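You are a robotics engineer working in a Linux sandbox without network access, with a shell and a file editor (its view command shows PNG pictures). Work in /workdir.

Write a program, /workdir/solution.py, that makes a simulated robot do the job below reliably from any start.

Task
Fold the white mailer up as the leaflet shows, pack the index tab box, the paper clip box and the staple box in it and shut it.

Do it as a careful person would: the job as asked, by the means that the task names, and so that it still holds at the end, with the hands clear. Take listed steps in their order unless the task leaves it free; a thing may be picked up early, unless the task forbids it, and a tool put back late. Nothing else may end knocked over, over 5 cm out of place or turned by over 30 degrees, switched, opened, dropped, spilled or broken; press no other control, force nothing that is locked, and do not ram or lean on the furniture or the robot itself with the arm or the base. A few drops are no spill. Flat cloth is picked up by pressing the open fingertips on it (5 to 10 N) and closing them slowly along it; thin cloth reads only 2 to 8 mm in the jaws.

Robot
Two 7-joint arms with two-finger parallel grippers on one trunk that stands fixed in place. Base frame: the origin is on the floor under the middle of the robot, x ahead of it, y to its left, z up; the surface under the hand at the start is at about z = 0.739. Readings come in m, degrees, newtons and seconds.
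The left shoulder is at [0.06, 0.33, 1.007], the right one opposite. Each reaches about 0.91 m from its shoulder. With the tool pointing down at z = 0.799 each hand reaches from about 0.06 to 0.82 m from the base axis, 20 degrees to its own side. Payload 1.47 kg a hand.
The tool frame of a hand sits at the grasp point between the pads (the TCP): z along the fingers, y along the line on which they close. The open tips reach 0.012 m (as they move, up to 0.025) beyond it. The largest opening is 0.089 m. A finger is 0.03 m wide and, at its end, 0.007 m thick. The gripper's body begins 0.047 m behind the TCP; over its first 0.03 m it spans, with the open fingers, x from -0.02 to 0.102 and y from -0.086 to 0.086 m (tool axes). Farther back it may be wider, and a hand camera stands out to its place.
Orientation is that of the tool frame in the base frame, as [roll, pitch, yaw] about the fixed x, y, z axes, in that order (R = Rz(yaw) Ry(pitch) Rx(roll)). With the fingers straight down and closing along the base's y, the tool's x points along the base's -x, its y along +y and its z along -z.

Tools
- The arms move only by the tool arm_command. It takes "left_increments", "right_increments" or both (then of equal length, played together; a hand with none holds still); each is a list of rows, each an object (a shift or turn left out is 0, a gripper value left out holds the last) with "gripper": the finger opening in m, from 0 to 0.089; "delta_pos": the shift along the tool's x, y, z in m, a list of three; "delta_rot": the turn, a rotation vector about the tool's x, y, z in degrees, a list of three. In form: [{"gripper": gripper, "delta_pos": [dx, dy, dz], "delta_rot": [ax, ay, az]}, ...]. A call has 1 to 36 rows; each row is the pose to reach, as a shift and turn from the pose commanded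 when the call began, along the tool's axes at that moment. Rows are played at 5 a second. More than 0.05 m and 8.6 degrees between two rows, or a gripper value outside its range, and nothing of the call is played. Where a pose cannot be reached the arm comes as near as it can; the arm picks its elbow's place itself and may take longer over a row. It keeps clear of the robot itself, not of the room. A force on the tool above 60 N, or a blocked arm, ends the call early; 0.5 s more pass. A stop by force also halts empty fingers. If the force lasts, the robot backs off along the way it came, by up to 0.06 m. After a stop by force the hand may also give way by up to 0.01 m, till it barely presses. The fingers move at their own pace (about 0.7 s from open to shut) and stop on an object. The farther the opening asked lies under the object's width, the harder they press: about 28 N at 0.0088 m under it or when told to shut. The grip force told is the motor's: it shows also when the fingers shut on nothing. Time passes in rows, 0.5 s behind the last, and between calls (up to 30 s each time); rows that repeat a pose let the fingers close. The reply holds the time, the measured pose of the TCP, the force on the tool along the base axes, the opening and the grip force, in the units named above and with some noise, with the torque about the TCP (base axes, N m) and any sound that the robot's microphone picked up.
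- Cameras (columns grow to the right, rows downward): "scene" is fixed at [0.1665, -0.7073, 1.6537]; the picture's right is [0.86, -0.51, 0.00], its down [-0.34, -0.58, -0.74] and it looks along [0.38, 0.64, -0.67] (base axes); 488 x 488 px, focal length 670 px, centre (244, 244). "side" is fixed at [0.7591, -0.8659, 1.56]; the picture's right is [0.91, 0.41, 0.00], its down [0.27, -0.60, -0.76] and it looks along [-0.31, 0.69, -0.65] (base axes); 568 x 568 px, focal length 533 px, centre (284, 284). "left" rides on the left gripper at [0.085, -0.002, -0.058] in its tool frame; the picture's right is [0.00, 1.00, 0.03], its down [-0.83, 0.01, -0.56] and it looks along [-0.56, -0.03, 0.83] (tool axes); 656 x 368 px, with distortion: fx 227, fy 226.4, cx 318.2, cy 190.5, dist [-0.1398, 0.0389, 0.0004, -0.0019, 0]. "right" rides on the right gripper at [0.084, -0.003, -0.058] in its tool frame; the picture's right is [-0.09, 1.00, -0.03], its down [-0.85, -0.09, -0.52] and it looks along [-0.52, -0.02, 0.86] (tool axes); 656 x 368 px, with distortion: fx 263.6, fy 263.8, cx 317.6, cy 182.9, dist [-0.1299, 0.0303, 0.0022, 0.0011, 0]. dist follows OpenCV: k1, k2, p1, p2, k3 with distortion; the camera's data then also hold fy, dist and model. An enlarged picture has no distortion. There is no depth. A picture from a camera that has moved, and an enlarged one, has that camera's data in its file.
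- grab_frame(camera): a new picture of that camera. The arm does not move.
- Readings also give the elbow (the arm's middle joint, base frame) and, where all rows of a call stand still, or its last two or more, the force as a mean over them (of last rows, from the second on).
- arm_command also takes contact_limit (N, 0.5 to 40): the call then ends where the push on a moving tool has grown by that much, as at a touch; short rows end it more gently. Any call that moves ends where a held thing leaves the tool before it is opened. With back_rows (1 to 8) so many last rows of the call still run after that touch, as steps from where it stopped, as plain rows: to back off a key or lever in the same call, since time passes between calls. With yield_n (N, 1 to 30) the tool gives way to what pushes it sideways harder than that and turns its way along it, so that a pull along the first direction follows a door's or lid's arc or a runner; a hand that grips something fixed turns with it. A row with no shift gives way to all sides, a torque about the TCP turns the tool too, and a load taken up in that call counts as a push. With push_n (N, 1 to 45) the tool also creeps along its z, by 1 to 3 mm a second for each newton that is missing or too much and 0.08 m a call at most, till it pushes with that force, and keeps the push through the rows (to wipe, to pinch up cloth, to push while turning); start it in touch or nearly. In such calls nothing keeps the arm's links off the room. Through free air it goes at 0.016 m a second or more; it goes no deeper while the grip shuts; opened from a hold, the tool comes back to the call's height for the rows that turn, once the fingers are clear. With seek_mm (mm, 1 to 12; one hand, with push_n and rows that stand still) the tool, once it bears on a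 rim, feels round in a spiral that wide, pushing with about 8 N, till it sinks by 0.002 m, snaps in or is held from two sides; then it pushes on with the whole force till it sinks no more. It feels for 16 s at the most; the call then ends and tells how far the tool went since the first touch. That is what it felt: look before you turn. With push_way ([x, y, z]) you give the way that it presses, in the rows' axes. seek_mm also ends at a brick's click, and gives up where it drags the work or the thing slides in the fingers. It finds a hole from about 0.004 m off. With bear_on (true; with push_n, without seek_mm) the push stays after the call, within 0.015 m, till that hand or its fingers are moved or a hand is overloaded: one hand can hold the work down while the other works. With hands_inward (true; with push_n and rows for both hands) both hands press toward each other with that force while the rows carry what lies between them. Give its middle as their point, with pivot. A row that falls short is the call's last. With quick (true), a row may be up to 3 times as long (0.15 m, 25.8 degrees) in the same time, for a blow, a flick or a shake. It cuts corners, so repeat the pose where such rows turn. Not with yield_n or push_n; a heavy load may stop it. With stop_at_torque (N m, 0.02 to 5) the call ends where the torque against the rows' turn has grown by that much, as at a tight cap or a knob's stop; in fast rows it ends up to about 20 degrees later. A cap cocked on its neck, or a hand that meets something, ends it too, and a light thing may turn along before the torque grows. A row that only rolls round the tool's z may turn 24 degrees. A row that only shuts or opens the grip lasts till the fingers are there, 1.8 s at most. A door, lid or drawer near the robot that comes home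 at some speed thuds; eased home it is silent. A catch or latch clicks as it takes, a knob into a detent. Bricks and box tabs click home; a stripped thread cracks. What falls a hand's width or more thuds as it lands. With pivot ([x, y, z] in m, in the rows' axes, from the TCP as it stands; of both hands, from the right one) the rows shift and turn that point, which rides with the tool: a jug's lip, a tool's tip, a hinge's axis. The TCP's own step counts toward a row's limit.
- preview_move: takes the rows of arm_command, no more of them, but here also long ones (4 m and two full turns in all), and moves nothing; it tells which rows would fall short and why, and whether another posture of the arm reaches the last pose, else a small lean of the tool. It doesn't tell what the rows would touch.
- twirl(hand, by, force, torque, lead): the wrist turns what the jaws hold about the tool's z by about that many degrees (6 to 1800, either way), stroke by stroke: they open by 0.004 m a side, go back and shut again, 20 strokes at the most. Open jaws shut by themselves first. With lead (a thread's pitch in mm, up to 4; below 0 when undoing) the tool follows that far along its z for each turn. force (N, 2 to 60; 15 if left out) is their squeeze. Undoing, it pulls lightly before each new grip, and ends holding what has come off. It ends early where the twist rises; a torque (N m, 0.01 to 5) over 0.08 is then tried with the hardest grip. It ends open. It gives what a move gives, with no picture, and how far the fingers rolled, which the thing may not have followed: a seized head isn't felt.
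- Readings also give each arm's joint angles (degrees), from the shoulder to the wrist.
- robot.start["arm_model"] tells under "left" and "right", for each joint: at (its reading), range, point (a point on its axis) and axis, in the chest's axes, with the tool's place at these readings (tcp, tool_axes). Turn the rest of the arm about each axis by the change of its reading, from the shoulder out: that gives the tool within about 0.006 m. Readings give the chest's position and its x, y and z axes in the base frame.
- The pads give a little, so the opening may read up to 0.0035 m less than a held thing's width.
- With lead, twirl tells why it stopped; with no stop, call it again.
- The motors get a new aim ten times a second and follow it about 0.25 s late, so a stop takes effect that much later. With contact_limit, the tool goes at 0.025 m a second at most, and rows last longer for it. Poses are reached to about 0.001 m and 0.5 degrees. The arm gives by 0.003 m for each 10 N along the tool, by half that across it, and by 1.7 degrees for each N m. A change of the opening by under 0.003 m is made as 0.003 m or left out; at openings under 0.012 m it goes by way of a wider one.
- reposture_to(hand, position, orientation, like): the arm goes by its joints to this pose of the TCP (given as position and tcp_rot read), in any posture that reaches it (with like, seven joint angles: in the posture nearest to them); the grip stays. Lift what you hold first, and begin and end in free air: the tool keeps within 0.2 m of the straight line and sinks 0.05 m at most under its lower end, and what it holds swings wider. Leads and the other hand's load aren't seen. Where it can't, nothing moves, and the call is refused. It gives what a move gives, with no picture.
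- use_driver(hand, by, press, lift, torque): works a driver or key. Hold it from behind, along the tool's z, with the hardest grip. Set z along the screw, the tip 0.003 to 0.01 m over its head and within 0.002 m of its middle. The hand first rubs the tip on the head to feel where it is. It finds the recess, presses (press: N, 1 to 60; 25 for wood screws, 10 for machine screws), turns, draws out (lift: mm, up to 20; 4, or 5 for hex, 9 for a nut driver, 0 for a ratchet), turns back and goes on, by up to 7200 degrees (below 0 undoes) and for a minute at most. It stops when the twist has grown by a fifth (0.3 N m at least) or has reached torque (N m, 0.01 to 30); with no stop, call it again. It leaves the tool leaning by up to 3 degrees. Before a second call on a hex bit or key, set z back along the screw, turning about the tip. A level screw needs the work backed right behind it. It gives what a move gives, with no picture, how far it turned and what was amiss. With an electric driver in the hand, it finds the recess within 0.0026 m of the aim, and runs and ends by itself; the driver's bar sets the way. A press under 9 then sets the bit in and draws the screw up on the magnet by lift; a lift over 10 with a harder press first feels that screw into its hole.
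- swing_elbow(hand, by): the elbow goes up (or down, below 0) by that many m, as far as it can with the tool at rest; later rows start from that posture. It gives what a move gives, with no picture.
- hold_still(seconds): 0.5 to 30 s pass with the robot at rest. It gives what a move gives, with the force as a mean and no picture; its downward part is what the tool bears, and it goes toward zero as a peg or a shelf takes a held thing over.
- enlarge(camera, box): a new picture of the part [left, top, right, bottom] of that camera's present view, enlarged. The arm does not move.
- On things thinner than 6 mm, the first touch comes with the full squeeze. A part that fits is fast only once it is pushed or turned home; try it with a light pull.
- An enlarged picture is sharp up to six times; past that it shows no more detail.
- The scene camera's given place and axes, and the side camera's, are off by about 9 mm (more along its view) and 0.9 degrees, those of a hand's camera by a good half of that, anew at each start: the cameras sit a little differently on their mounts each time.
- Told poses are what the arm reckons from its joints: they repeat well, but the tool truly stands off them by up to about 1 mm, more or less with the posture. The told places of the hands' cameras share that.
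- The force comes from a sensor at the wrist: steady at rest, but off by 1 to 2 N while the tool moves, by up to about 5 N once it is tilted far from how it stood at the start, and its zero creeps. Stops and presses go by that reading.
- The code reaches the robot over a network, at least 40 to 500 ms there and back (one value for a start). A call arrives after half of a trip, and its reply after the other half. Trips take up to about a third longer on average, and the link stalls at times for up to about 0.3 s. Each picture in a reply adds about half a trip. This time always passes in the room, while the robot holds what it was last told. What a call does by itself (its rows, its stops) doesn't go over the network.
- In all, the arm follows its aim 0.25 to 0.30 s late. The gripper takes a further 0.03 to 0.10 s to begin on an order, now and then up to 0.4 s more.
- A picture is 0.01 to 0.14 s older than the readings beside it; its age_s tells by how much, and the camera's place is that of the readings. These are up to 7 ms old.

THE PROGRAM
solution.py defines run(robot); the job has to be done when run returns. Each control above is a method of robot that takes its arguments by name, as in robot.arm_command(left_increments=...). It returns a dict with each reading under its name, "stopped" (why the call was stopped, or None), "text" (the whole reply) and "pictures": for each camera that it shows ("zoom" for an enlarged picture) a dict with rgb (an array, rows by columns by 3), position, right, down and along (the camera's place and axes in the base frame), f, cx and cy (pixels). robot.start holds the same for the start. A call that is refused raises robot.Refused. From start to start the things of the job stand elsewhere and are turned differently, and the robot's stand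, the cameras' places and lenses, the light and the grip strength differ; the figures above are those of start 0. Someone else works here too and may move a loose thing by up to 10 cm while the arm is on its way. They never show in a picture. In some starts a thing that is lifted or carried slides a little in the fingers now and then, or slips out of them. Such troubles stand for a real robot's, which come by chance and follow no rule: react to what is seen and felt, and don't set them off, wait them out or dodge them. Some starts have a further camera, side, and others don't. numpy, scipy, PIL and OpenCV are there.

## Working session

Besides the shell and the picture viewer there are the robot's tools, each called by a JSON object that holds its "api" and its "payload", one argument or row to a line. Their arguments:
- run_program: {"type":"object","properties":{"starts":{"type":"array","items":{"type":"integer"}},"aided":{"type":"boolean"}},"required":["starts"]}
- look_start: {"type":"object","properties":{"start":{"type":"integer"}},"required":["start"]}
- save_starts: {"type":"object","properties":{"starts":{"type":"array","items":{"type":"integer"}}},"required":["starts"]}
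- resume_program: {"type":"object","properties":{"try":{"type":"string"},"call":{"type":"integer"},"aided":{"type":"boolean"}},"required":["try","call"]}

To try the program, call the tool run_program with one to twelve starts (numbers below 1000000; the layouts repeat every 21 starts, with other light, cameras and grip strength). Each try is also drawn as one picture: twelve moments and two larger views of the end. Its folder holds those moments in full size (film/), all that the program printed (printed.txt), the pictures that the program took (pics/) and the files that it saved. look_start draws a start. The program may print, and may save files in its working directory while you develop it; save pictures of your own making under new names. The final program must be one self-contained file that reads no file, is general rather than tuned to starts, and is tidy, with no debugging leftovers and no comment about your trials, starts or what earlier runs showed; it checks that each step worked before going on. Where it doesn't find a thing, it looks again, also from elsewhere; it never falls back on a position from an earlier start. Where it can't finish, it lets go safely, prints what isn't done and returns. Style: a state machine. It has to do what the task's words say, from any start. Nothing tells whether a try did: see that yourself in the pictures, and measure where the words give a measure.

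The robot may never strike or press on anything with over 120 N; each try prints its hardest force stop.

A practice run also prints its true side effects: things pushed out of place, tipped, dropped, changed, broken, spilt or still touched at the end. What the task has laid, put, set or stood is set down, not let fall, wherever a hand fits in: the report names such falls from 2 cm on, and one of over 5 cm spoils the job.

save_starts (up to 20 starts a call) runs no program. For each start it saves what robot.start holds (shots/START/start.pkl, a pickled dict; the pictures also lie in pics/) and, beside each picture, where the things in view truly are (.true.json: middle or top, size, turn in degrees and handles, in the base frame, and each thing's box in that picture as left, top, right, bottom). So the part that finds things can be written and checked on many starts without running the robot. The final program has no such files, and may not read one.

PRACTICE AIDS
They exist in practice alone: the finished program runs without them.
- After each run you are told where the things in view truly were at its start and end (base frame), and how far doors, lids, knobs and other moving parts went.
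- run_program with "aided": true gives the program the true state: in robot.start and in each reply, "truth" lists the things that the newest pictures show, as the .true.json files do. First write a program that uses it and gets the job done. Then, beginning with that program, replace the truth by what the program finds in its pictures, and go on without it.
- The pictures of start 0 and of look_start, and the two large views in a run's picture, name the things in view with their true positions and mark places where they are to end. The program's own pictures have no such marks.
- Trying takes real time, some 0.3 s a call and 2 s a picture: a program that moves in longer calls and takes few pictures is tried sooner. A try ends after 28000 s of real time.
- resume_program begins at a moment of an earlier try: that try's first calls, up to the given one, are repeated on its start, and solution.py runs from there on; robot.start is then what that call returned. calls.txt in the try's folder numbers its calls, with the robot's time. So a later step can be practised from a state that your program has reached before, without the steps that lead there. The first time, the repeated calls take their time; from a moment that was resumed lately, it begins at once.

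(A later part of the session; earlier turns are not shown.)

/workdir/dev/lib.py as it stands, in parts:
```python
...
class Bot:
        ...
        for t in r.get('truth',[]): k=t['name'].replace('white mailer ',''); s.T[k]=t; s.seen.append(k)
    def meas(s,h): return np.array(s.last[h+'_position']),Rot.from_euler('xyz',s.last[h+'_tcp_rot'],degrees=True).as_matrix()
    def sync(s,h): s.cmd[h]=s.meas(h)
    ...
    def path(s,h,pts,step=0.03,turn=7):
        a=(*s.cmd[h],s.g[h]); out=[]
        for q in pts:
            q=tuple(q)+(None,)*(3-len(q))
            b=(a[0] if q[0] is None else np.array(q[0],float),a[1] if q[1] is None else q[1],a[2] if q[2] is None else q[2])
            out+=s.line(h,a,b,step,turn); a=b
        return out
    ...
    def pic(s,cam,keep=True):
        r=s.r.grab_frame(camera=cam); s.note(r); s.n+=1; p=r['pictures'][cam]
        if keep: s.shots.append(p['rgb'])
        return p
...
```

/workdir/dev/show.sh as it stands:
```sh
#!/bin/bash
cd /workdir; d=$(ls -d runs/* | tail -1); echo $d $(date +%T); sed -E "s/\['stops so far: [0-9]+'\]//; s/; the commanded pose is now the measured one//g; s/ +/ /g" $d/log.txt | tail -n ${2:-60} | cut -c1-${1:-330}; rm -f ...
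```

{"api": "resume_program", "payload": {
  "try": "055_start16",
  "call": 196,
  "aided": true
}}

```text
start 16: the program ran to its end; ended at 343 s after 21 calls; force stops 0; side effects: none; picture: runs/056_start16/film.png
truly, at the start (base frame, m): white mailer middle [0.547, 0.064, 0.747], turned 75.0 degrees; index tab box middle [0.861, -0.062, 0.754], turned -39.0 degrees; white mailer inside top [0.543, 0.065, 0.749], turned 75.0 degrees; paper clip box middle [0.587, 0.354, 0.754], turned 56.0 degrees; staple box middle [0.793, -0.363, 0.754], turned -168.0 degrees; white mailer right outer wall middle [0.58, 0.185, 0.747], turned to -0.0 degrees (shut 90.0, open 0.0); white mailer right wall top middle [0.59, 0.22, 0.747], turned to 0.0 degrees (shut 90.0, open 0.0); white mailer right back ear middle [0.495, 0.196, 0.747], turned to 0.0 degrees (shut 90.0, open 0.0); white mailer right inner wall middle [0.599, 0.254, 0.747], turned to 0.0 degrees (shut 90.0, open 0.0); white mailer right front ear middle [0.659, 0.151, 0.747], turned to -0.0 degrees (shut 90.0, open 0.0); white mailer right lid wing middle [0.409, 0.211, 0.747], turned to 0.0 degrees (shut 90.0, open 0.0); white mailer back wall middle [0.463, 0.087, 0.747], turned to -0.0 degrees (shut 90.0, open 0.0); white mailer front wall middle [0.63, 0.041, 0.747], turned to 0.0 degrees (shut 90.0, open 0.0); white mailer left inner wall middle [0.495, -0.126, 0.747], turned to 0.0 degrees (shut 90.0, open 0.0); white mailer lid middle [0.381, 0.109, 0.747], turned to -0.0 degrees (shut 90.0, open 0.0); white mailer left wall top middle [0.504, -0.092, 0.747], turned to 0.0 degrees (shut 90.0, open 0.0)
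truly, at the end (base frame, m): white mailer middle [0.437, -0.003, 0.747], turned 86.0 degrees; index tab box middle [0.861, -0.062, 0.754], turned -39.0 degrees; paper clip box middle [0.587, 0.354, 0.754], turned 56.0 degrees; staple box middle [0.793, -0.363, 0.754], turned -168.0 degrees; white mailer left wall top middle [0.43, -0.093, 0.812], turned to 93.8 degrees (shut 90.0, open 0.0); white mailer left lid wing middle [0.429, -0.085, 0.786], turned to 89.1 degrees (shut 90.0, open 0.0); white mailer left front ear middle [0.46, -0.095, 0.779], turned to 89.5 degrees (shut 90.0, open 0.0); white mailer left outer wall middle [0.43, -0.096, 0.78], turned to 89.6 degrees (shut 90.0, open 0.0); white mailer left inner wall middle [0.43, -0.089, 0.78], turned to 85.6 degrees (shut 90.0, open 0.0); white mailer lid middle [0.436, -0.003, 0.81], turned to 91.4 degrees (shut 90.0, open 0.0); white mailer right wall top middle [0.443, 0.087, 0.812], turned to 93.2 degrees (shut 90.0, open 0.0); white mailer tuck flap middle [0.488, -0.007, 0.779], turned to 88.2 degrees (shut 90.0, open 0.0); white mailer front wall middle [0.491, -0.007, 0.779], turned to 89.2 degrees (shut 90.0, open 0.0); white mailer right lid wing middle [0.442, 0.079, 0.786], turned to 89.1 degrees (shut 90.0, open 0.0); white mailer right outer wall middle [0.444, 0.09, 0.78], turned to 89.6 degrees (shut 90.0, open 0.0); white mailer back wall middle [0.383, 0.001, 0.78], turned to 91.1 degrees (shut 90.0, open 0.0)
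truly, parts that move: white mailer right outer wall turns from 90 (shut) to 0 (open) degrees: -0 at the start, -0 to 89.6 on the way, 89.6 at the end; white mailer right wall top turns from 90 (shut) to 0 (open) degrees: 0 at the start, 0 to 93.2 on the way, 93.2 at the end; white mailer right back ear turns from 90 (shut) to 0 (open) degrees: 0 at the start, 0 to 0 on the way, 0 at the end; white mailer right inner wall turns from 90 (shut) to 0 (open) degrees: 0 at the start, 0 to 86.2 on the way, 86.2 at the end; white mailer right front ear turns from 90 (shut) to 0 (open) degrees: -0 at the start, -0 to -0 on the way, -0 at the end; white mailer right lid wing turns from 90 (shut) to 0 (open) degrees: 0 at the start, 0 to 96.3 on the way, 89.1 at the end; white mailer back wall turns from 90 (shut) to 0 (open) degrees: -0 at the start, -0 to 91.2 on the way, 91.1 at the end; white mailer front wall turns from 90 (shut) to 0 (open) degrees: 0 at the start, 0 to 89.5 on the way, 89.2 at the end
```

```bash
cd /workdir && dev/show.sh
```

```text
runs/056_start16 18:50:02
[ 0.437 -0.003 0.746] 86.0
#2 t=315.8 L(10.3 -11.7 100.3) e(-0.1 0.3 1.2) F(3.0 0.0 2.3) o54.7 | bw=91 fw=90 liw=86 llw=89 low=90 lwt=94 l=49 riw=86 rlw=88 row=90 rwt=93 tf=113
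 pic 1 lfe=90
[0.437, -0.003, 0.747] 86.0
#6 t=318.6 L(10.0 -21.0 86.0) e(-0.4 0.0 1.7) F(2.1 0.8 4.5) o50.8 | l=61 tf=111
#8 t=320.9 L(10.4 -33.1 122.8) e(-0.2 0.3 -0.3) F(0.2 0.2 -0.3) o55.6 | tf=106
#10 t=322.6 L(0.1 -0.8 127.9) e(-0.4 0.1 -0.2) F(-0.2 -0.1 -0.1) | 
#11 t=324.5 L(-0.1 -25.3 75.2) e(0.3 -0.2 1.3) F(-1.0 0.5 1.7) | l=84 tf=95
#13 t=325.7 L(0.0 -28.9 67.8) e(-0.2 0.0 1.3) F(-1.7 0.2 3.0) | l=89 tf=91
#14 t=326.6 L(-0.1 -29.0 64.8) e(-0.1 -0.1 1.3) F(-0.7 -0.1 2.9) | l=91 tf=88
#15 t=327.5 L(-0.1 -29.1 64.1) e(-0.0 -0.1 4.6) F(-3.4 2.0 9.7) | 
#17 t=330.0 L(150.0 -29.3 147.8) e(0.2 -0.0 -0.7) F(0.0 0.1 -0.1) | 
#18 t=331.4 R(-85.7 -24.9 99.4) e(-2.4 -0.6 -7.1) F(-0.9 1.3 -0.2) | 
 pic 6 
 pic 7 
```

View /tmp/m.png

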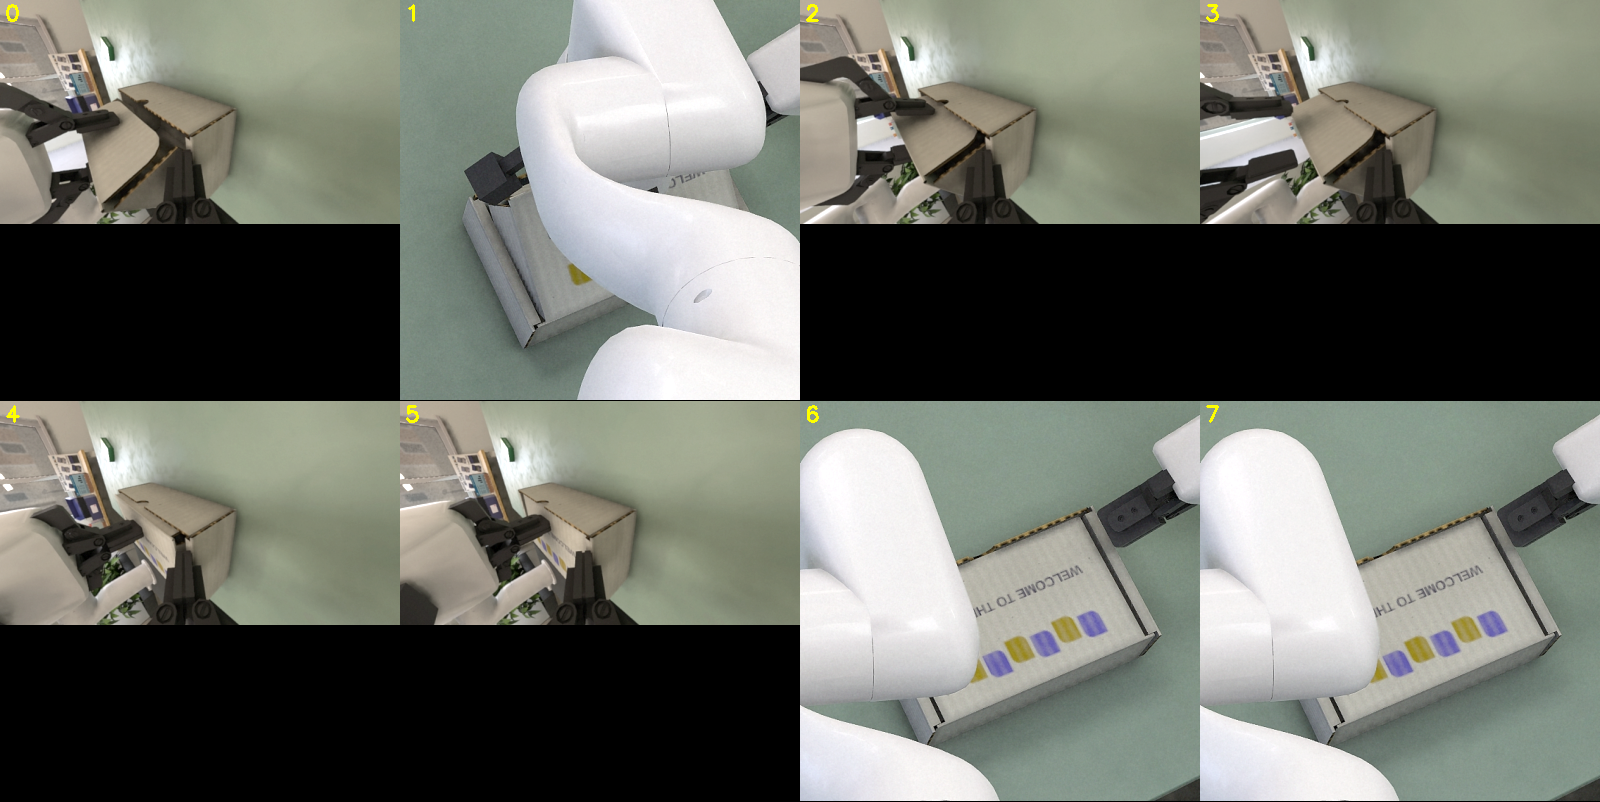

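```bash
cd /workdir
cat > /tmp/a.py <<'EOF'
import pickle,json,glob,numpy as np
AM=pickle.load(open('/workdir/shots/12/start.pkl','rb'))['arm_model']
np.set_printoptions(precision=3,suppress=True)
M=AM['right']
for k in M: print(k,np.array(M[k]).round(4).tolist())
for s in range(20):
    T={}
    for f in glob.glob(f'/workdir/shots/{s}/pics/*.true.json'):
        d=json.load(open(f)); 
        for t in (d if isinstance(d,list) else d['things']): T[t['name']]=t
    out='%2d m(%.2f,%.2f,%d)'%(s,*T['white mailer']['centre'][:2],T['white mailer']['yaw'])
    for n in('index tab box','paper clip box','staple box'):
        t=T[n]; c=np.array(t['centre'][:2]); ds=[c-[.06,y] for y in(.33,-.33)]; d=min(ds,key=np.linalg.norm)
        out+=' | (%.2f,%.2f) d%.2f a%2d'%(*c,np.linalg.norm(d),abs((t['yaw']-np.degrees(np.arctan2(d[1],d[0]))+90)%180-90))
    print(out)
print(t)
EOF
python3 /tmp/a.py
```

```text
at [114.55, -48.7, -82.51, 97.18, -48.15, 90.83, -145.1]
range [[-175.0, 175.0], [-116.0, 118.0], [-175.0, 175.0], [-3.0, 181.0], [-175.0, 175.0], [-95.0, 178.0], [-175.0, 175.0]]
point [[0.06, -0.33, 0.0], [0.06, -0.33, 0.0], [0.1515, -0.5302, 0.1934], [0.1969, -0.5045, 0.1985], [0.5103, -0.3564, 0.2552], [0.5103, -0.3564, 0.2552], [0.5726, -0.313, 0.1582]]
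axis [[0.0, 0.0, 1.0], [-0.9096, -0.4155, 0.0], [0.3122, -0.6833, 0.66], [-0.3904, 0.5411, 0.7449], [0.8203, 0.5718, 0.0146], [-0.5718, 0.8204, 0.0001], [0.0, 0.0001, -1.0]]Traceback (most recent call last):
  File "/tmp/a.py", line 5, in <module>
    for k in M: print(k,np.array(M[k]).round(4).tolist())
                        ~~~~~~~~~~~~~~~~~~~~^^^
numpy._core._exceptions._UFuncOutputCastingError: Cannot cast ufunc 'multiply' output from dtype('float64') to dtype('bool') with casting rule 'same_kind'
```

```bash
cd /workdir && sed -i 's/^for k in M: print.*/print({k:M[k] for k in M if k not in("at","range","point","axis")})/' /tmp/a.py && python3 /tmp/a.py
```

```text
{'slides': [False, False, False, False, False, False, False], 'tcp': [0.5726, -0.3129, 0.0084], 'tool_axes': [[-1.0, 0.0004, 0.0], [0.0004, 1.0, 0.0001], [0.0, 0.0001, -1.0]]}
 0 m(0.64,-0.01,119) | (0.60,-0.23) d0.55 a22 | (0.72,-0.27) d0.66 a21 | (0.62,0.30) d0.56 a32
 1 m(0.58,-0.09,62) | (0.61,-0.35) d0.55 a63 | (0.73,-0.20) d0.68 a14 | (0.75,0.30) d0.69 a59
 2 m(0.68,0.02,116) | (0.77,-0.28) d0.71 a 0 | (0.65,0.34) d0.59 a60 | (0.62,-0.22) d0.57 a23
 3 m(0.61,-0.02,111) | (0.65,-0.34) d0.59 a49 | (0.50,0.32) d0.44 a77 | (0.57,-0.25) d0.52 a84
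 4 m(0.60,-0.06,32) | (0.86,-0.11) d0.82 a15 | (0.65,0.35) d0.59 a44 | (0.56,-0.27) d0.50 a69
 5 m(0.54,-0.05,-68) | (0.89,-0.34) d0.83 a10 | (0.52,0.33) d0.46 a17 | (0.41,-0.26) d0.36 a77
 6 m(0.65,-0.03,45) | (0.67,0.38) d0.61 a23 | (0.61,-0.30) d0.56 a89 | (0.75,-0.18) d0.70 a 3
 7 m(0.49,-0.10,2) | (0.63,-0.32) d0.57 a 9 | (0.85,-0.17) d0.81 a13 | (0.71,0.24) d0.66 a84
 8 m(0.55,-0.18,82) | (0.64,0.09) d0.62 a88 | (0.68,-0.47) d0.64 a59 | (0.59,-0.49) d0.55 a14
 9 m(0.58,-0.14,47) | (0.78,-0.35) d0.72 a34 | (0.81,-0.19) d0.77 a 9 | (0.69,0.26) d0.63 a75
10 m(0.52,0.04,1) | (0.80,-0.24) d0.74 a77 | (0.62,0.34) d0.56 a80 | (0.66,-0.11) d0.64 a 1
11 m(0.62,0.21,63) | (0.81,0.16) d0.77 a60 | (0.52,-0.15) d0.49 a65 | (0.76,0.01) d0.77 a37
12 m(0.51,0.04,-90) | (0.88,-0.28) d0.82 a10 | (0.65,-0.21) d0.60 a83 | (0.39,0.30) d0.33 a50
13 m(0.62,-0.02,144) | (0.56,0.35) d0.50 a74 | (0.71,-0.21) d0.66 a 1 | (0.61,-0.34) d0.55 a86
14 m(0.56,0.15,135) | (0.69,-0.14) d0.66 a 5 | (0.81,-0.00) d0.82 a 0 | (0.71,0.35) d0.65 a50
15 m(0.52,0.03,-107) | (0.41,0.29) d0.35 a 0 | (0.67,-0.23) d0.61 a79 | (0.52,-0.32) d0.46 a23
16 m(0.55,0.06,75) | (0.86,-0.06) d0.84 a57 | (0.59,0.35) d0.53 a53 | (0.79,-0.36) d0.73 a14
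17 m(0.50,-0.10,166) | (0.69,-0.35) d0.63 a88 | (0.58,0.34) d0.52 a56 | (0.80,-0.14) d0.76 a63
18 m(0.52,0.18,-171) | (0.87,0.10) d0.84 a28 | (0.60,0.48) d0.56 a58 | (0.60,-0.19) d0.56 a76
19 m(0.52,-0.09,-105) | (0.60,-0.43) d0.55 a83 | (0.85,-0.23) d0.80 a11 | (0.56,0.21) d0.51 a20
{'name': 'staple box', 'centre': [0.559, 0.209, 0.757], 'size': [0.062, 0.036, 0.016], 'yaw': 7.0, 'tilt': 0, 'foot_top_z': [0.749, 0.765], 'box': [392, 173, 412, 199]}
```

```bash
cd /workdir && cat > /tmp/a.py <<'EOF'
import pickle,numpy as np,cv2,sys
sys.path.insert(0,'dev'); from geo import *
ims=[]
for s in range(20):
    d=pickle.load(open(f'shots/{s}/start.pkl','rb'))
    h=min(('left','right'),key=lambda h:abs(d[h+'_position'][1]))
    a=cv2.resize(d['pictures'][h]['rgb'],(400,225),interpolation=cv2.INTER_AREA); cv2.putText(a,str(s)+h[0],(3,18),0,.6,(255,255,0),2); ims.append(a)
cv2.imwrite('/tmp/m.png',np.vstack([np.hstack(ims[i:i+4]) for i in range(0,20,4)])[:,:,::-1])
print({k:(v if k!='rgb' else 0) for k,v in d['pictures']['left'].items()})
EOF
python3 /tmp/a.py
```

```text
{'position': array([0.2938, 0.0519, 1.1366]), 'right': array([-0.0141,  0.9999, -0.0047]), 'down': array([0.8146, 0.0143, 0.5798]), 'along': array([ 0.5798,  0.0043, -0.8147]), 'f': 203.2, 'cx': 334.2, 'cy': 185.5, 'fy': 202.9, 'dist': array([-0.1016,  0.032 , -0.0007, -0.0007,  0.    ]), 'model': 'radial', 'age_s': 0.116, 'rgb': 0}
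```

View /tmp/m.png

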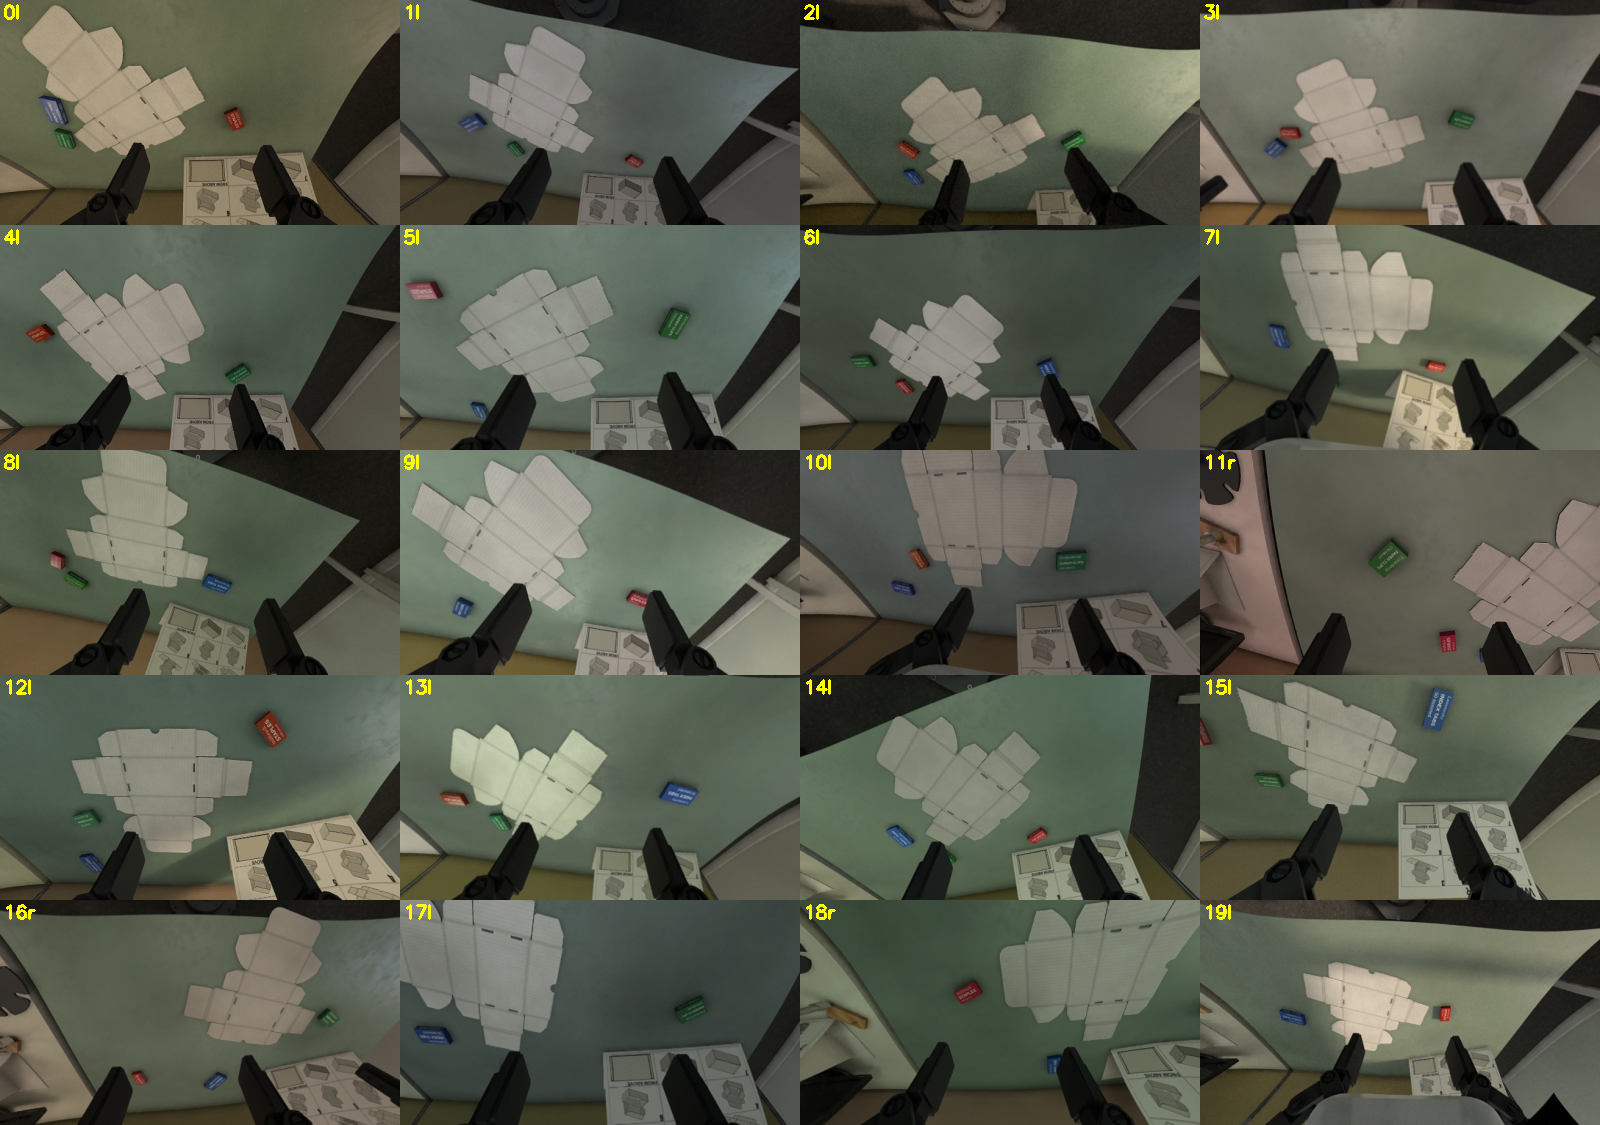

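```bash
cd /workdir && cat > /tmp/a.py <<'EOF'
import pickle,numpy as np,cv2,sys
from scipy.spatial.transform import Rotation as Rot
A=[]
for s in range(20):
    d=pickle.load(open(f'shots/{s}/start.pkl','rb')); o='%2d'%s
    for h in('left','right'):
        c=d['pictures'][h]; R=Rot.from_euler('xyz',d[h+'_tcp_rot'],degrees=True).as_matrix(); p=R.T@(c['position']-d[h+'_position']); a=R.T@c['along']; r=R.T@c['right']
        v=[*p*1000,np.degrees(np.arctan2(-a[0],a[2])),np.degrees(a[1]),np.degrees(r[0]),c['f'],c['cx'],c['cy'],c['dist'][0]]; A.append(v)
        o+=' | %3.0f %3.0f %4.0f t%2.0f f%3.0f'%(v[0],v[1],v[2],v[3],v[6])+' at %.2f %.2f %.2f'%tuple(d[h+'_position'])+' q3=%4.0f'%d[h+'_joint angles'][2]
    print(o, {k:v['rgb'].shape[:2] for k,v in d['pictures'].items() if k in('left',)})
A=np.array(A); np.set_printoptions(precision=2,suppress=True); print(A.min(0),A.max(0),A.mean(0),sep='\n')
EOF
python3 /tmp/a.py
```

```text
 0 |  85  -1  -58 t34 f227 at 0.50 0.20 0.99 q3= -13 |  83  -4  -59 t31 f264 at 0.34 -0.62 1.03 q3=  -6 {'left': (368, 656)}
 1 |  88   1  -61 t28 f206 at 0.43 0.16 1.05 q3= -24 |  90   0  -63 t34 f218 at 0.55 -0.33 1.01 q3= -76 {'left': (368, 656)}
 2 |  89  -3  -65 t28 f210 at 0.44 0.13 1.00 q3= -18 |  86  -4  -61 t31 f218 at 0.46 -0.18 1.06 q3= -61 {'left': (368, 656)}
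 3 |  84  -1  -59 t27 f239 at 0.38 0.11 1.08 q3= -13 |  84  -4  -61 t26 f264 at 0.52 -0.26 0.99 q3= -80 {'left': (368, 656)}
 4 |  90  -2  -60 t27 f213 at 0.46 0.18 1.01 q3= -52 |  87   2  -62 t28 f254 at 0.51 -0.28 1.02 q3= -74 {'left': (368, 656)}
 5 |  89   3  -63 t31 f252 at 0.44 0.15 1.03 q3= -22 |  90   5  -65 t31 f246 at 0.41 -0.22 1.03 q3= -38 {'left': (368, 656)}
 6 |  90   5  -60 t30 f219 at 0.42 0.19 1.02 q3= -43 |  86   2  -58 t35 f225 at 0.40 -0.23 1.06 q3= -36 {'left': (368, 656)}
 7 |  92  -3  -63 t36 f259 at 0.38 0.11 1.07 q3= -19 |  94   3  -65 t26 f220 at 0.38 -0.26 1.08 q3= -38 {'left': (368, 656)}
 8 |  93  -2  -62 t34 f220 at 0.39 0.03 1.06 q3=   4 |  90  -2  -63 t33 f256 at 0.48 -0.45 0.99 q3=  50 {'left': (368, 656)}
 9 |  89   1  -64 t29 f227 at 0.45 0.11 1.00 q3=  -5 |  92  -1  -59 t28 f240 at 0.44 -0.23 1.06 q3= -56 {'left': (368, 656)}
10 |  86  -6  -60 t29 f203 at 0.56 0.21 0.99 q3=  24 |  85   6  -60 t33 f247 at 0.51 -0.26 1.00 q3= -77 {'left': (368, 656)}
11 |  87   6  -64 t31 f230 at 0.45 0.33 1.01 q3=  54 |  90  -4  -60 t30 f284 at 0.45 -0.09 0.98 q3=   6 {'left': (368, 656)}
12 |  90  -5  -64 t29 f249 at 0.44 0.14 1.03 q3= -11 |  94   5  -64 t30 f254 at 0.57 -0.31 1.02 q3= -82 {'left': (368, 656)}
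13 |  92   6  -59 t34 f225 at 0.45 0.12 1.00 q3= -14 |  85  -0  -59 t26 f219 at 0.45 -0.26 0.98 q3= -64 {'left': (368, 656)}
14 |  86   0  -58 t31 f259 at 0.39 0.25 1.09 q3= -44 |  87  -2  -59 t29 f218 at 0.49 -0.62 0.98 q3= -18 {'left': (368, 656)}
15 |  89  -4  -63 t35 f232 at 0.46 0.20 1.06 q3= -49 |  92  -7  -62 t29 f210 at 0.44 -0.23 1.07 q3= -56 {'left': (368, 656)}
16 |  92   6  -64 t29 f268 at 0.55 0.20 0.99 q3=  21 |  93   3  -60 t26 f216 at 0.43 -0.16 1.04 q3= -36 {'left': (368, 656)}
17 |  93  -2  -64 t32 f275 at 0.45 0.10 1.02 q3=   0 |  90   3  -61 t28 f216 at 0.40 -0.24 1.05 q3= -37 {'left': (368, 656)}
18 |  88   1  -63 t31 f209 at 0.47 0.43 1.00 q3=  59 |  94  -4  -63 t30 f220 at 0.55 -0.09 1.00 q3=  35 {'left': (368, 656)}
19 |  94   0  -64 t35 f203 at 0.39 0.05 1.07 q3=   4 |  91   3  -63 t31 f253 at 0.44 -0.26 1.08 q3= -53 {'left': (368, 656)}
[ 83.11  -6.7  -64.87  26.08  -3.86  -7.04 202.7  311.9  173.    -0.14]
[ 94.3    6.45 -58.3   35.88   3.76   5.91 284.3  347.7  193.4   -0.07]
[ 89.28   0.04 -61.59  30.44   0.07   0.47 234.14 327.78 183.86  -0.11]
```

```bash
cd /workdir && ls runs/056_start16/pics runs/049_start16/pics | grep png | head -30; python3 - <<'EOF'
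import cv2,glob,numpy as np
f=[sorted(glob.glob('runs/056_start16/pics/*right.png'))[1],sorted(glob.glob('runs/049_start16/pics/*right.png'))[2],'shots/17/pics/000_left.png',sorted(glob.glob('runs/050_start16/pics/*right.png'))[-1]]
a=[cv2.imread(x) for x in f]; print(f)
a=[cv2.resize(x,None,fx=1.25,fy=1.25,interpolation=cv2.INTER_CUBIC) for x in a]
cv2.imwrite('/tmp/m.png',np.vstack([np.hstack(a[:2]),np.hstack(a[2:])]))
EOF
```

```text
159_scene.png
160_scene.png
166_right.png
172_right.png
174_right.png
187_zoom.png
192_zoom.png
206_right.png
207_zoom.png
248_scene.png
250_right.png
251_side.png
252_zoom.png
254_right.png
256_right.png
259_right.png
263_right.png
267_zoom.png
269_zoom.png
['runs/056_start16/pics/254_right.png', 'runs/049_start16/pics/174_right.png', 'shots/17/pics/000_left.png', 'runs/050_start16/pics/233_right.png']
```

View /tmp/m.png

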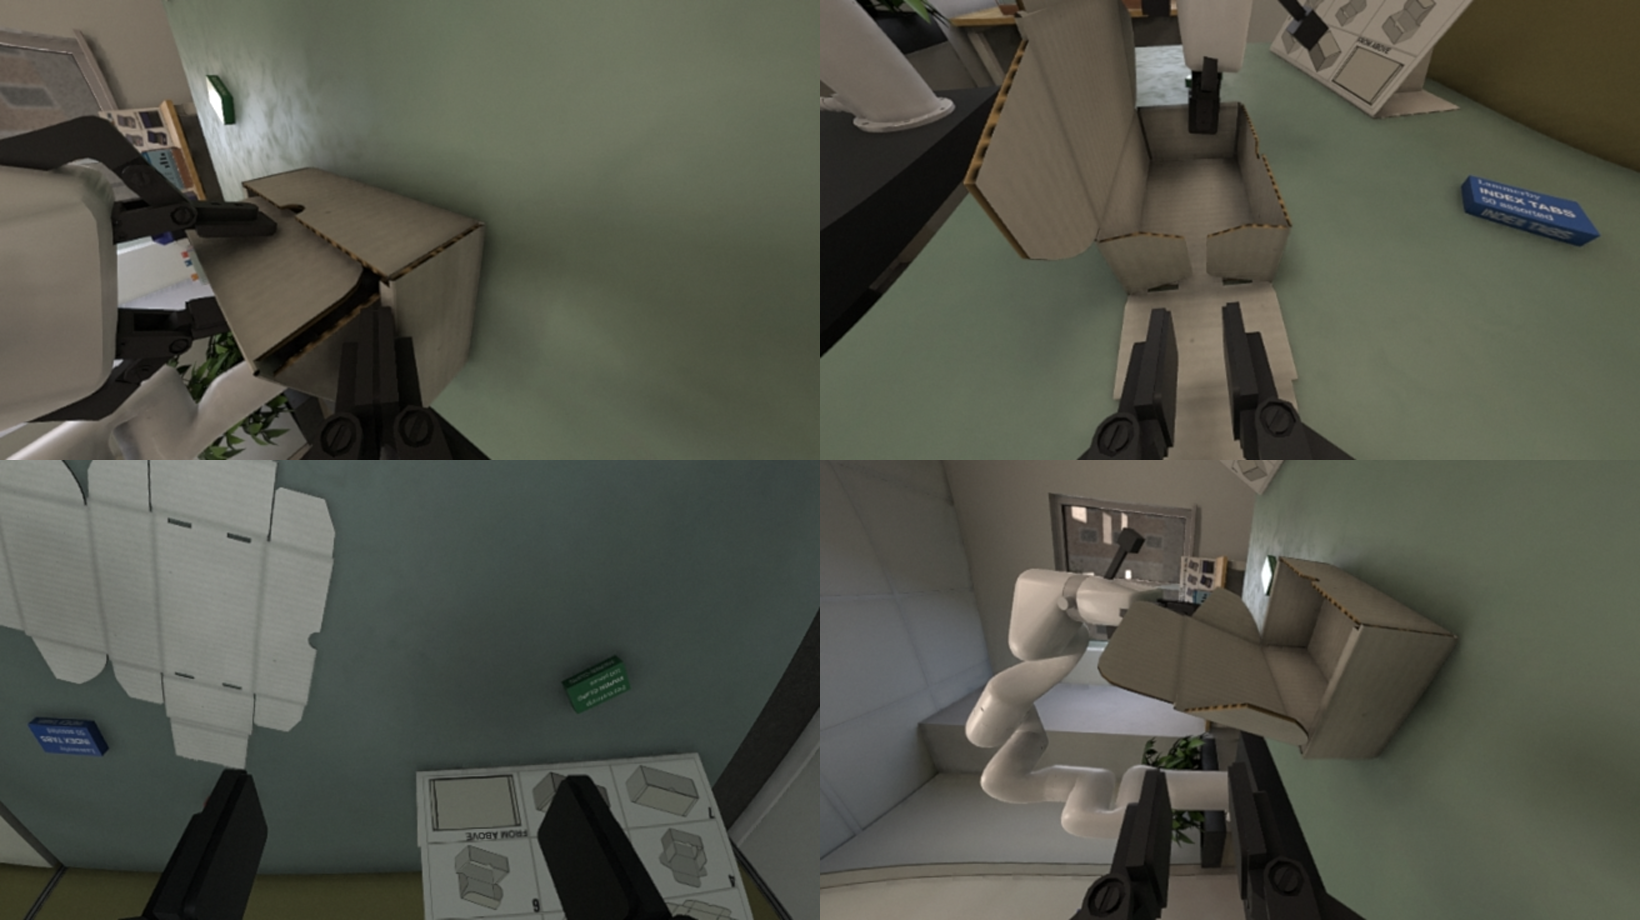

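{"api": "save_starts", "payload": {
  "starts": [21,22,23,24,25,26,27,28,29,30,31,32,33,34,35,36,37,38,39,40]
}}

```text
shots/21: start.pkl, pics/000_scene.true.json, pics/000_right.true.json, pics/000_left.true.json, pics/000_side.true.json
shots/22: start.pkl, pics/000_scene.true.json, pics/000_right.true.json, pics/000_left.true.json, pics/000_side.true.json
shots/23: start.pkl, pics/000_scene.true.json, pics/000_right.true.json, pics/000_left.true.json, pics/000_side.true.json
shots/24: start.pkl, pics/000_scene.true.json, pics/000_right.true.json, pics/000_left.true.json, pics/000_side.true.json
shots/25: start.pkl, pics/000_scene.true.json, pics/000_right.true.json, pics/000_left.true.json, pics/000_side.true.json
shots/26: start.pkl, pics/000_scene.true.json, pics/000_right.true.json, pics/000_left.true.json, pics/000_side.true.json
shots/27: start.pkl, pics/000_scene.true.json, pics/000_right.true.json, pics/000_left.true.json, pics/000_side.true.json
shots/28: start.pkl, pics/000_scene.true.json, pics/000_right.true.json, pics/000_left.true.json, pics/000_side.true.json
shots/29: start.pkl, pics/000_scene.true.json, pics/000_right.true.json, pics/000_left.true.json, pics/000_side.true.json
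shots/30: start.pkl, pics/000_scene.true.json, pics/000_right.true.json, pics/000_left.true.json, pics/000_side.true.json
shots/31: start.pkl, pics/000_scene.true.json, pics/000_right.true.json, pics/000_left.true.json, pics/000_side.true.json
shots/32: start.pkl, pics/000_scene.true.json, pics/000_right.true.json, pics/000_left.true.json, pics/000_side.true.json
shots/33: start.pkl, pics/000_scene.true.json, pics/000_right.true.json, pics/000_left.true.json, pics/000_side.true.json
shots/34: start.pkl, pics/000_scene.true.json, pics/000_right.true.json, pics/000_left.true.json, pics/000_side.true.json
shots/35: start.pkl, pics/000_scene.true.json, pics/000_right.true.json, pics/000_left.true.json, pics/000_side.true.json
shots/36: start.pkl, pics/000_scene.true.json, pics/000_right.true.json, pics/000_left.true.json, pics/000_side.true.json
shots/37: start.pkl, pics/000_scene.true.json, pics/000_right.true.json, pics/000_left.true.json, pics/000_side.true.json
shots/38: start.pkl, pics/000_scene.true.json, pics/000_right.true.json, pics/000_left.true.json, pics/000_side.true.json
shots/39: start.pkl, pics/000_scene.true.json, pics/000_right.true.json, pics/000_left.true.json, pics/000_side.true.json
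shots/40: start.pkl, pics/000_scene.true.json, pics/000_right.true.json, pics/000_left.true.json, pics/000_side.true.json
```

```bash
cd /workdir && cat > dev/data.py <<'EOF'
import pickle,json,glob,numpy as np
def start(s): return pickle.load(open(f'/workdir/shots/{s}/start.pkl','rb'))
def truth(s):
    T={}
    for f in glob.glob(f'/workdir/shots/{s}/pics/*.true.json'):
        d=json.load(open(f))
        for t in (d if isinstance(d,list) else d['things']): T[t['name']]=t
    return T
STARTS=[*range(20),*range(21,41)]
EOF
cat > /tmp/a.py <<'EOF'
import sys; sys.path.insert(0,'dev'); from data import *
for s in range(21,41):
    T=truth(s)
    out='%2d m(%.2f,%.2f,%d) z%.3f'%(s-21,*T['white mailer']['centre'][:2],T['white mailer']['yaw'],T['white mailer']['foot_top_z'][0])
    for n in('index tab box','paper clip box','staple box'):
        if n not in T: out+=' | none'; continue
        t=T[n]; c=np.array(t['centre'][:2]); ds=[c-[.06,y] for y in(.33,-.33)]; d=min(ds,key=np.linalg.norm)
        out+=' | (%.2f,%.2f) d%.2f a%2d h%d'%(*c,np.linalg.norm(d),abs((t['yaw']-np.degrees(np.arctan2(d[1],d[0]))+90)%180-90),t['size'][2]*1000)
    print(out,T['white mailer']['size'],len(start(s)['pictures']))
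for n in('index tab box','paper clip box','staple box'):
    A=np.array([truth(s)[n]['size'] for s in STARTS if n in truth(s)]); print(A.min(0),A.max(0),A.mean(0),(A[:,0]/A[:,1]).std())
EOF
python3 /tmp/a.py
```

```text
 0 m(0.64,-0.01,119) z0.739 | (0.60,-0.23) d0.55 a22 h16 | (0.72,-0.27) d0.66 a21 h18 | (0.62,0.30) d0.56 a32 h15 [0.186, 0.108, 0.003] 4
 1 m(0.58,-0.09,62) z0.743 | (0.61,-0.35) d0.55 a63 h16 | (0.73,-0.20) d0.68 a14 h18 | (0.75,0.30) d0.69 a59 h16 [0.186, 0.108, 0.003] 4
 2 m(0.68,0.02,116) z0.749 | (0.77,-0.28) d0.71 a 0 h16 | (0.65,0.34) d0.59 a60 h17 | (0.62,-0.22) d0.57 a23 h15 [0.186, 0.108, 0.003] 4
 3 m(0.61,-0.02,111) z0.737 | (0.65,-0.34) d0.59 a49 h17 | (0.50,0.32) d0.44 a77 h16 | (0.57,-0.25) d0.52 a84 h16 [0.186, 0.108, 0.003] 4
 4 m(0.60,-0.06,32) z0.733 | (0.86,-0.11) d0.82 a15 h16 | (0.65,0.35) d0.59 a44 h16 | (0.56,-0.27) d0.50 a69 h15 [0.186, 0.108, 0.003] 4
 5 m(0.54,-0.05,-68) z0.750 | (0.89,-0.34) d0.83 a10 h16 | (0.52,0.33) d0.46 a17 h17 | (0.41,-0.26) d0.36 a77 h16 [0.186, 0.108, 0.003] 4
 6 m(0.65,-0.03,45) z0.737 | (0.67,0.38) d0.61 a23 h16 | (0.61,-0.30) d0.56 a89 h16 | (0.75,-0.18) d0.70 a 3 h17 [0.186, 0.108, 0.003] 4
 7 m(0.49,-0.10,2) z0.737 | (0.63,-0.32) d0.57 a 9 h15 | (0.85,-0.17) d0.81 a13 h17 | (0.71,0.24) d0.66 a84 h15 [0.186, 0.108, 0.003] 4
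 8 m(0.55,-0.18,82) z0.746 | (0.64,0.09) d0.62 a88 h15 | (0.68,-0.47) d0.64 a59 h18 | (0.59,-0.49) d0.55 a14 h16 [0.186, 0.108, 0.003] 4
 9 m(0.58,-0.14,47) z0.741 | (0.78,-0.35) d0.72 a34 h17 | (0.81,-0.19) d0.77 a 9 h17 | (0.69,0.26) d0.63 a75 h17 [0.186, 0.108, 0.003] 4
10 m(0.52,0.04,1) z0.745 | (0.80,-0.24) d0.74 a77 h16 | (0.62,0.34) d0.56 a80 h18 | (0.66,-0.11) d0.64 a 1 h16 [0.186, 0.108, 0.003] 4
11 m(0.62,0.21,63) z0.737 | (0.81,0.16) d0.77 a60 h15 | (0.52,-0.15) d0.49 a65 h18 | (0.76,0.01) d0.77 a37 h15 [0.186, 0.108, 0.003] 4
12 m(0.51,0.04,-90) z0.736 | (0.88,-0.28) d0.82 a10 h15 | (0.65,-0.21) d0.60 a83 h17 | (0.39,0.30) d0.33 a50 h16 [0.186, 0.108, 0.003] 4
13 m(0.62,-0.02,144) z0.739 | (0.56,0.35) d0.50 a74 h15 | (0.71,-0.21) d0.66 a 1 h17 | (0.61,-0.34) d0.55 a86 h16 [0.186, 0.108, 0.003] 4
14 m(0.56,0.15,135) z0.745 | (0.69,-0.14) d0.66 a 5 h15 | (0.81,-0.00) d0.82 a 0 h18 | (0.71,0.35) d0.65 a50 h17 [0.186, 0.108, 0.003] 4
15 m(0.52,0.03,-107) z0.732 | (0.41,0.29) d0.35 a 0 h16 | (0.67,-0.23) d0.61 a79 h16 | (0.52,-0.32) d0.46 a23 h17 [0.186, 0.108, 0.003] 4
16 m(0.55,0.06,75) z0.746 | (0.86,-0.06) d0.84 a57 h17 | (0.59,0.35) d0.53 a53 h17 | (0.79,-0.36) d0.73 a14 h16 [0.186, 0.108, 0.003] 4
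17 m(0.50,-0.10,166) z0.738 | (0.69,-0.35) d0.63 a88 h17 | (0.58,0.34) d0.52 a56 h17 | (0.80,-0.14) d0.76 a63 h16 [0.186, 0.108, 0.003] 4
18 m(0.52,0.18,-171) z0.746 | (0.87,0.10) d0.84 a28 h15 | (0.60,0.48) d0.56 a58 h16 | (0.60,-0.19) d0.56 a76 h17 [0.186, 0.108, 0.003] 4
19 m(0.52,-0.09,-105) z0.749 | (0.60,-0.43) d0.55 a83 h17 | (0.85,-0.23) d0.80 a11 h16 | (0.56,0.21) d0.51 a20 h16 [0.186, 0.108, 0.003] 4
[0.084 0.046 0.015] [0.097 0.054 0.017] [0.0909  0.05055 0.0159 ] 0.011785315823596586
[0.066 0.044 0.016] [0.076 0.05  0.018] [0.072   0.04735 0.017  ] 0.01096218340541025
[0.061 0.035 0.015] [0.071 0.041 0.017] [0.06585 0.03795 0.016  ] 0.012714754610634805
```

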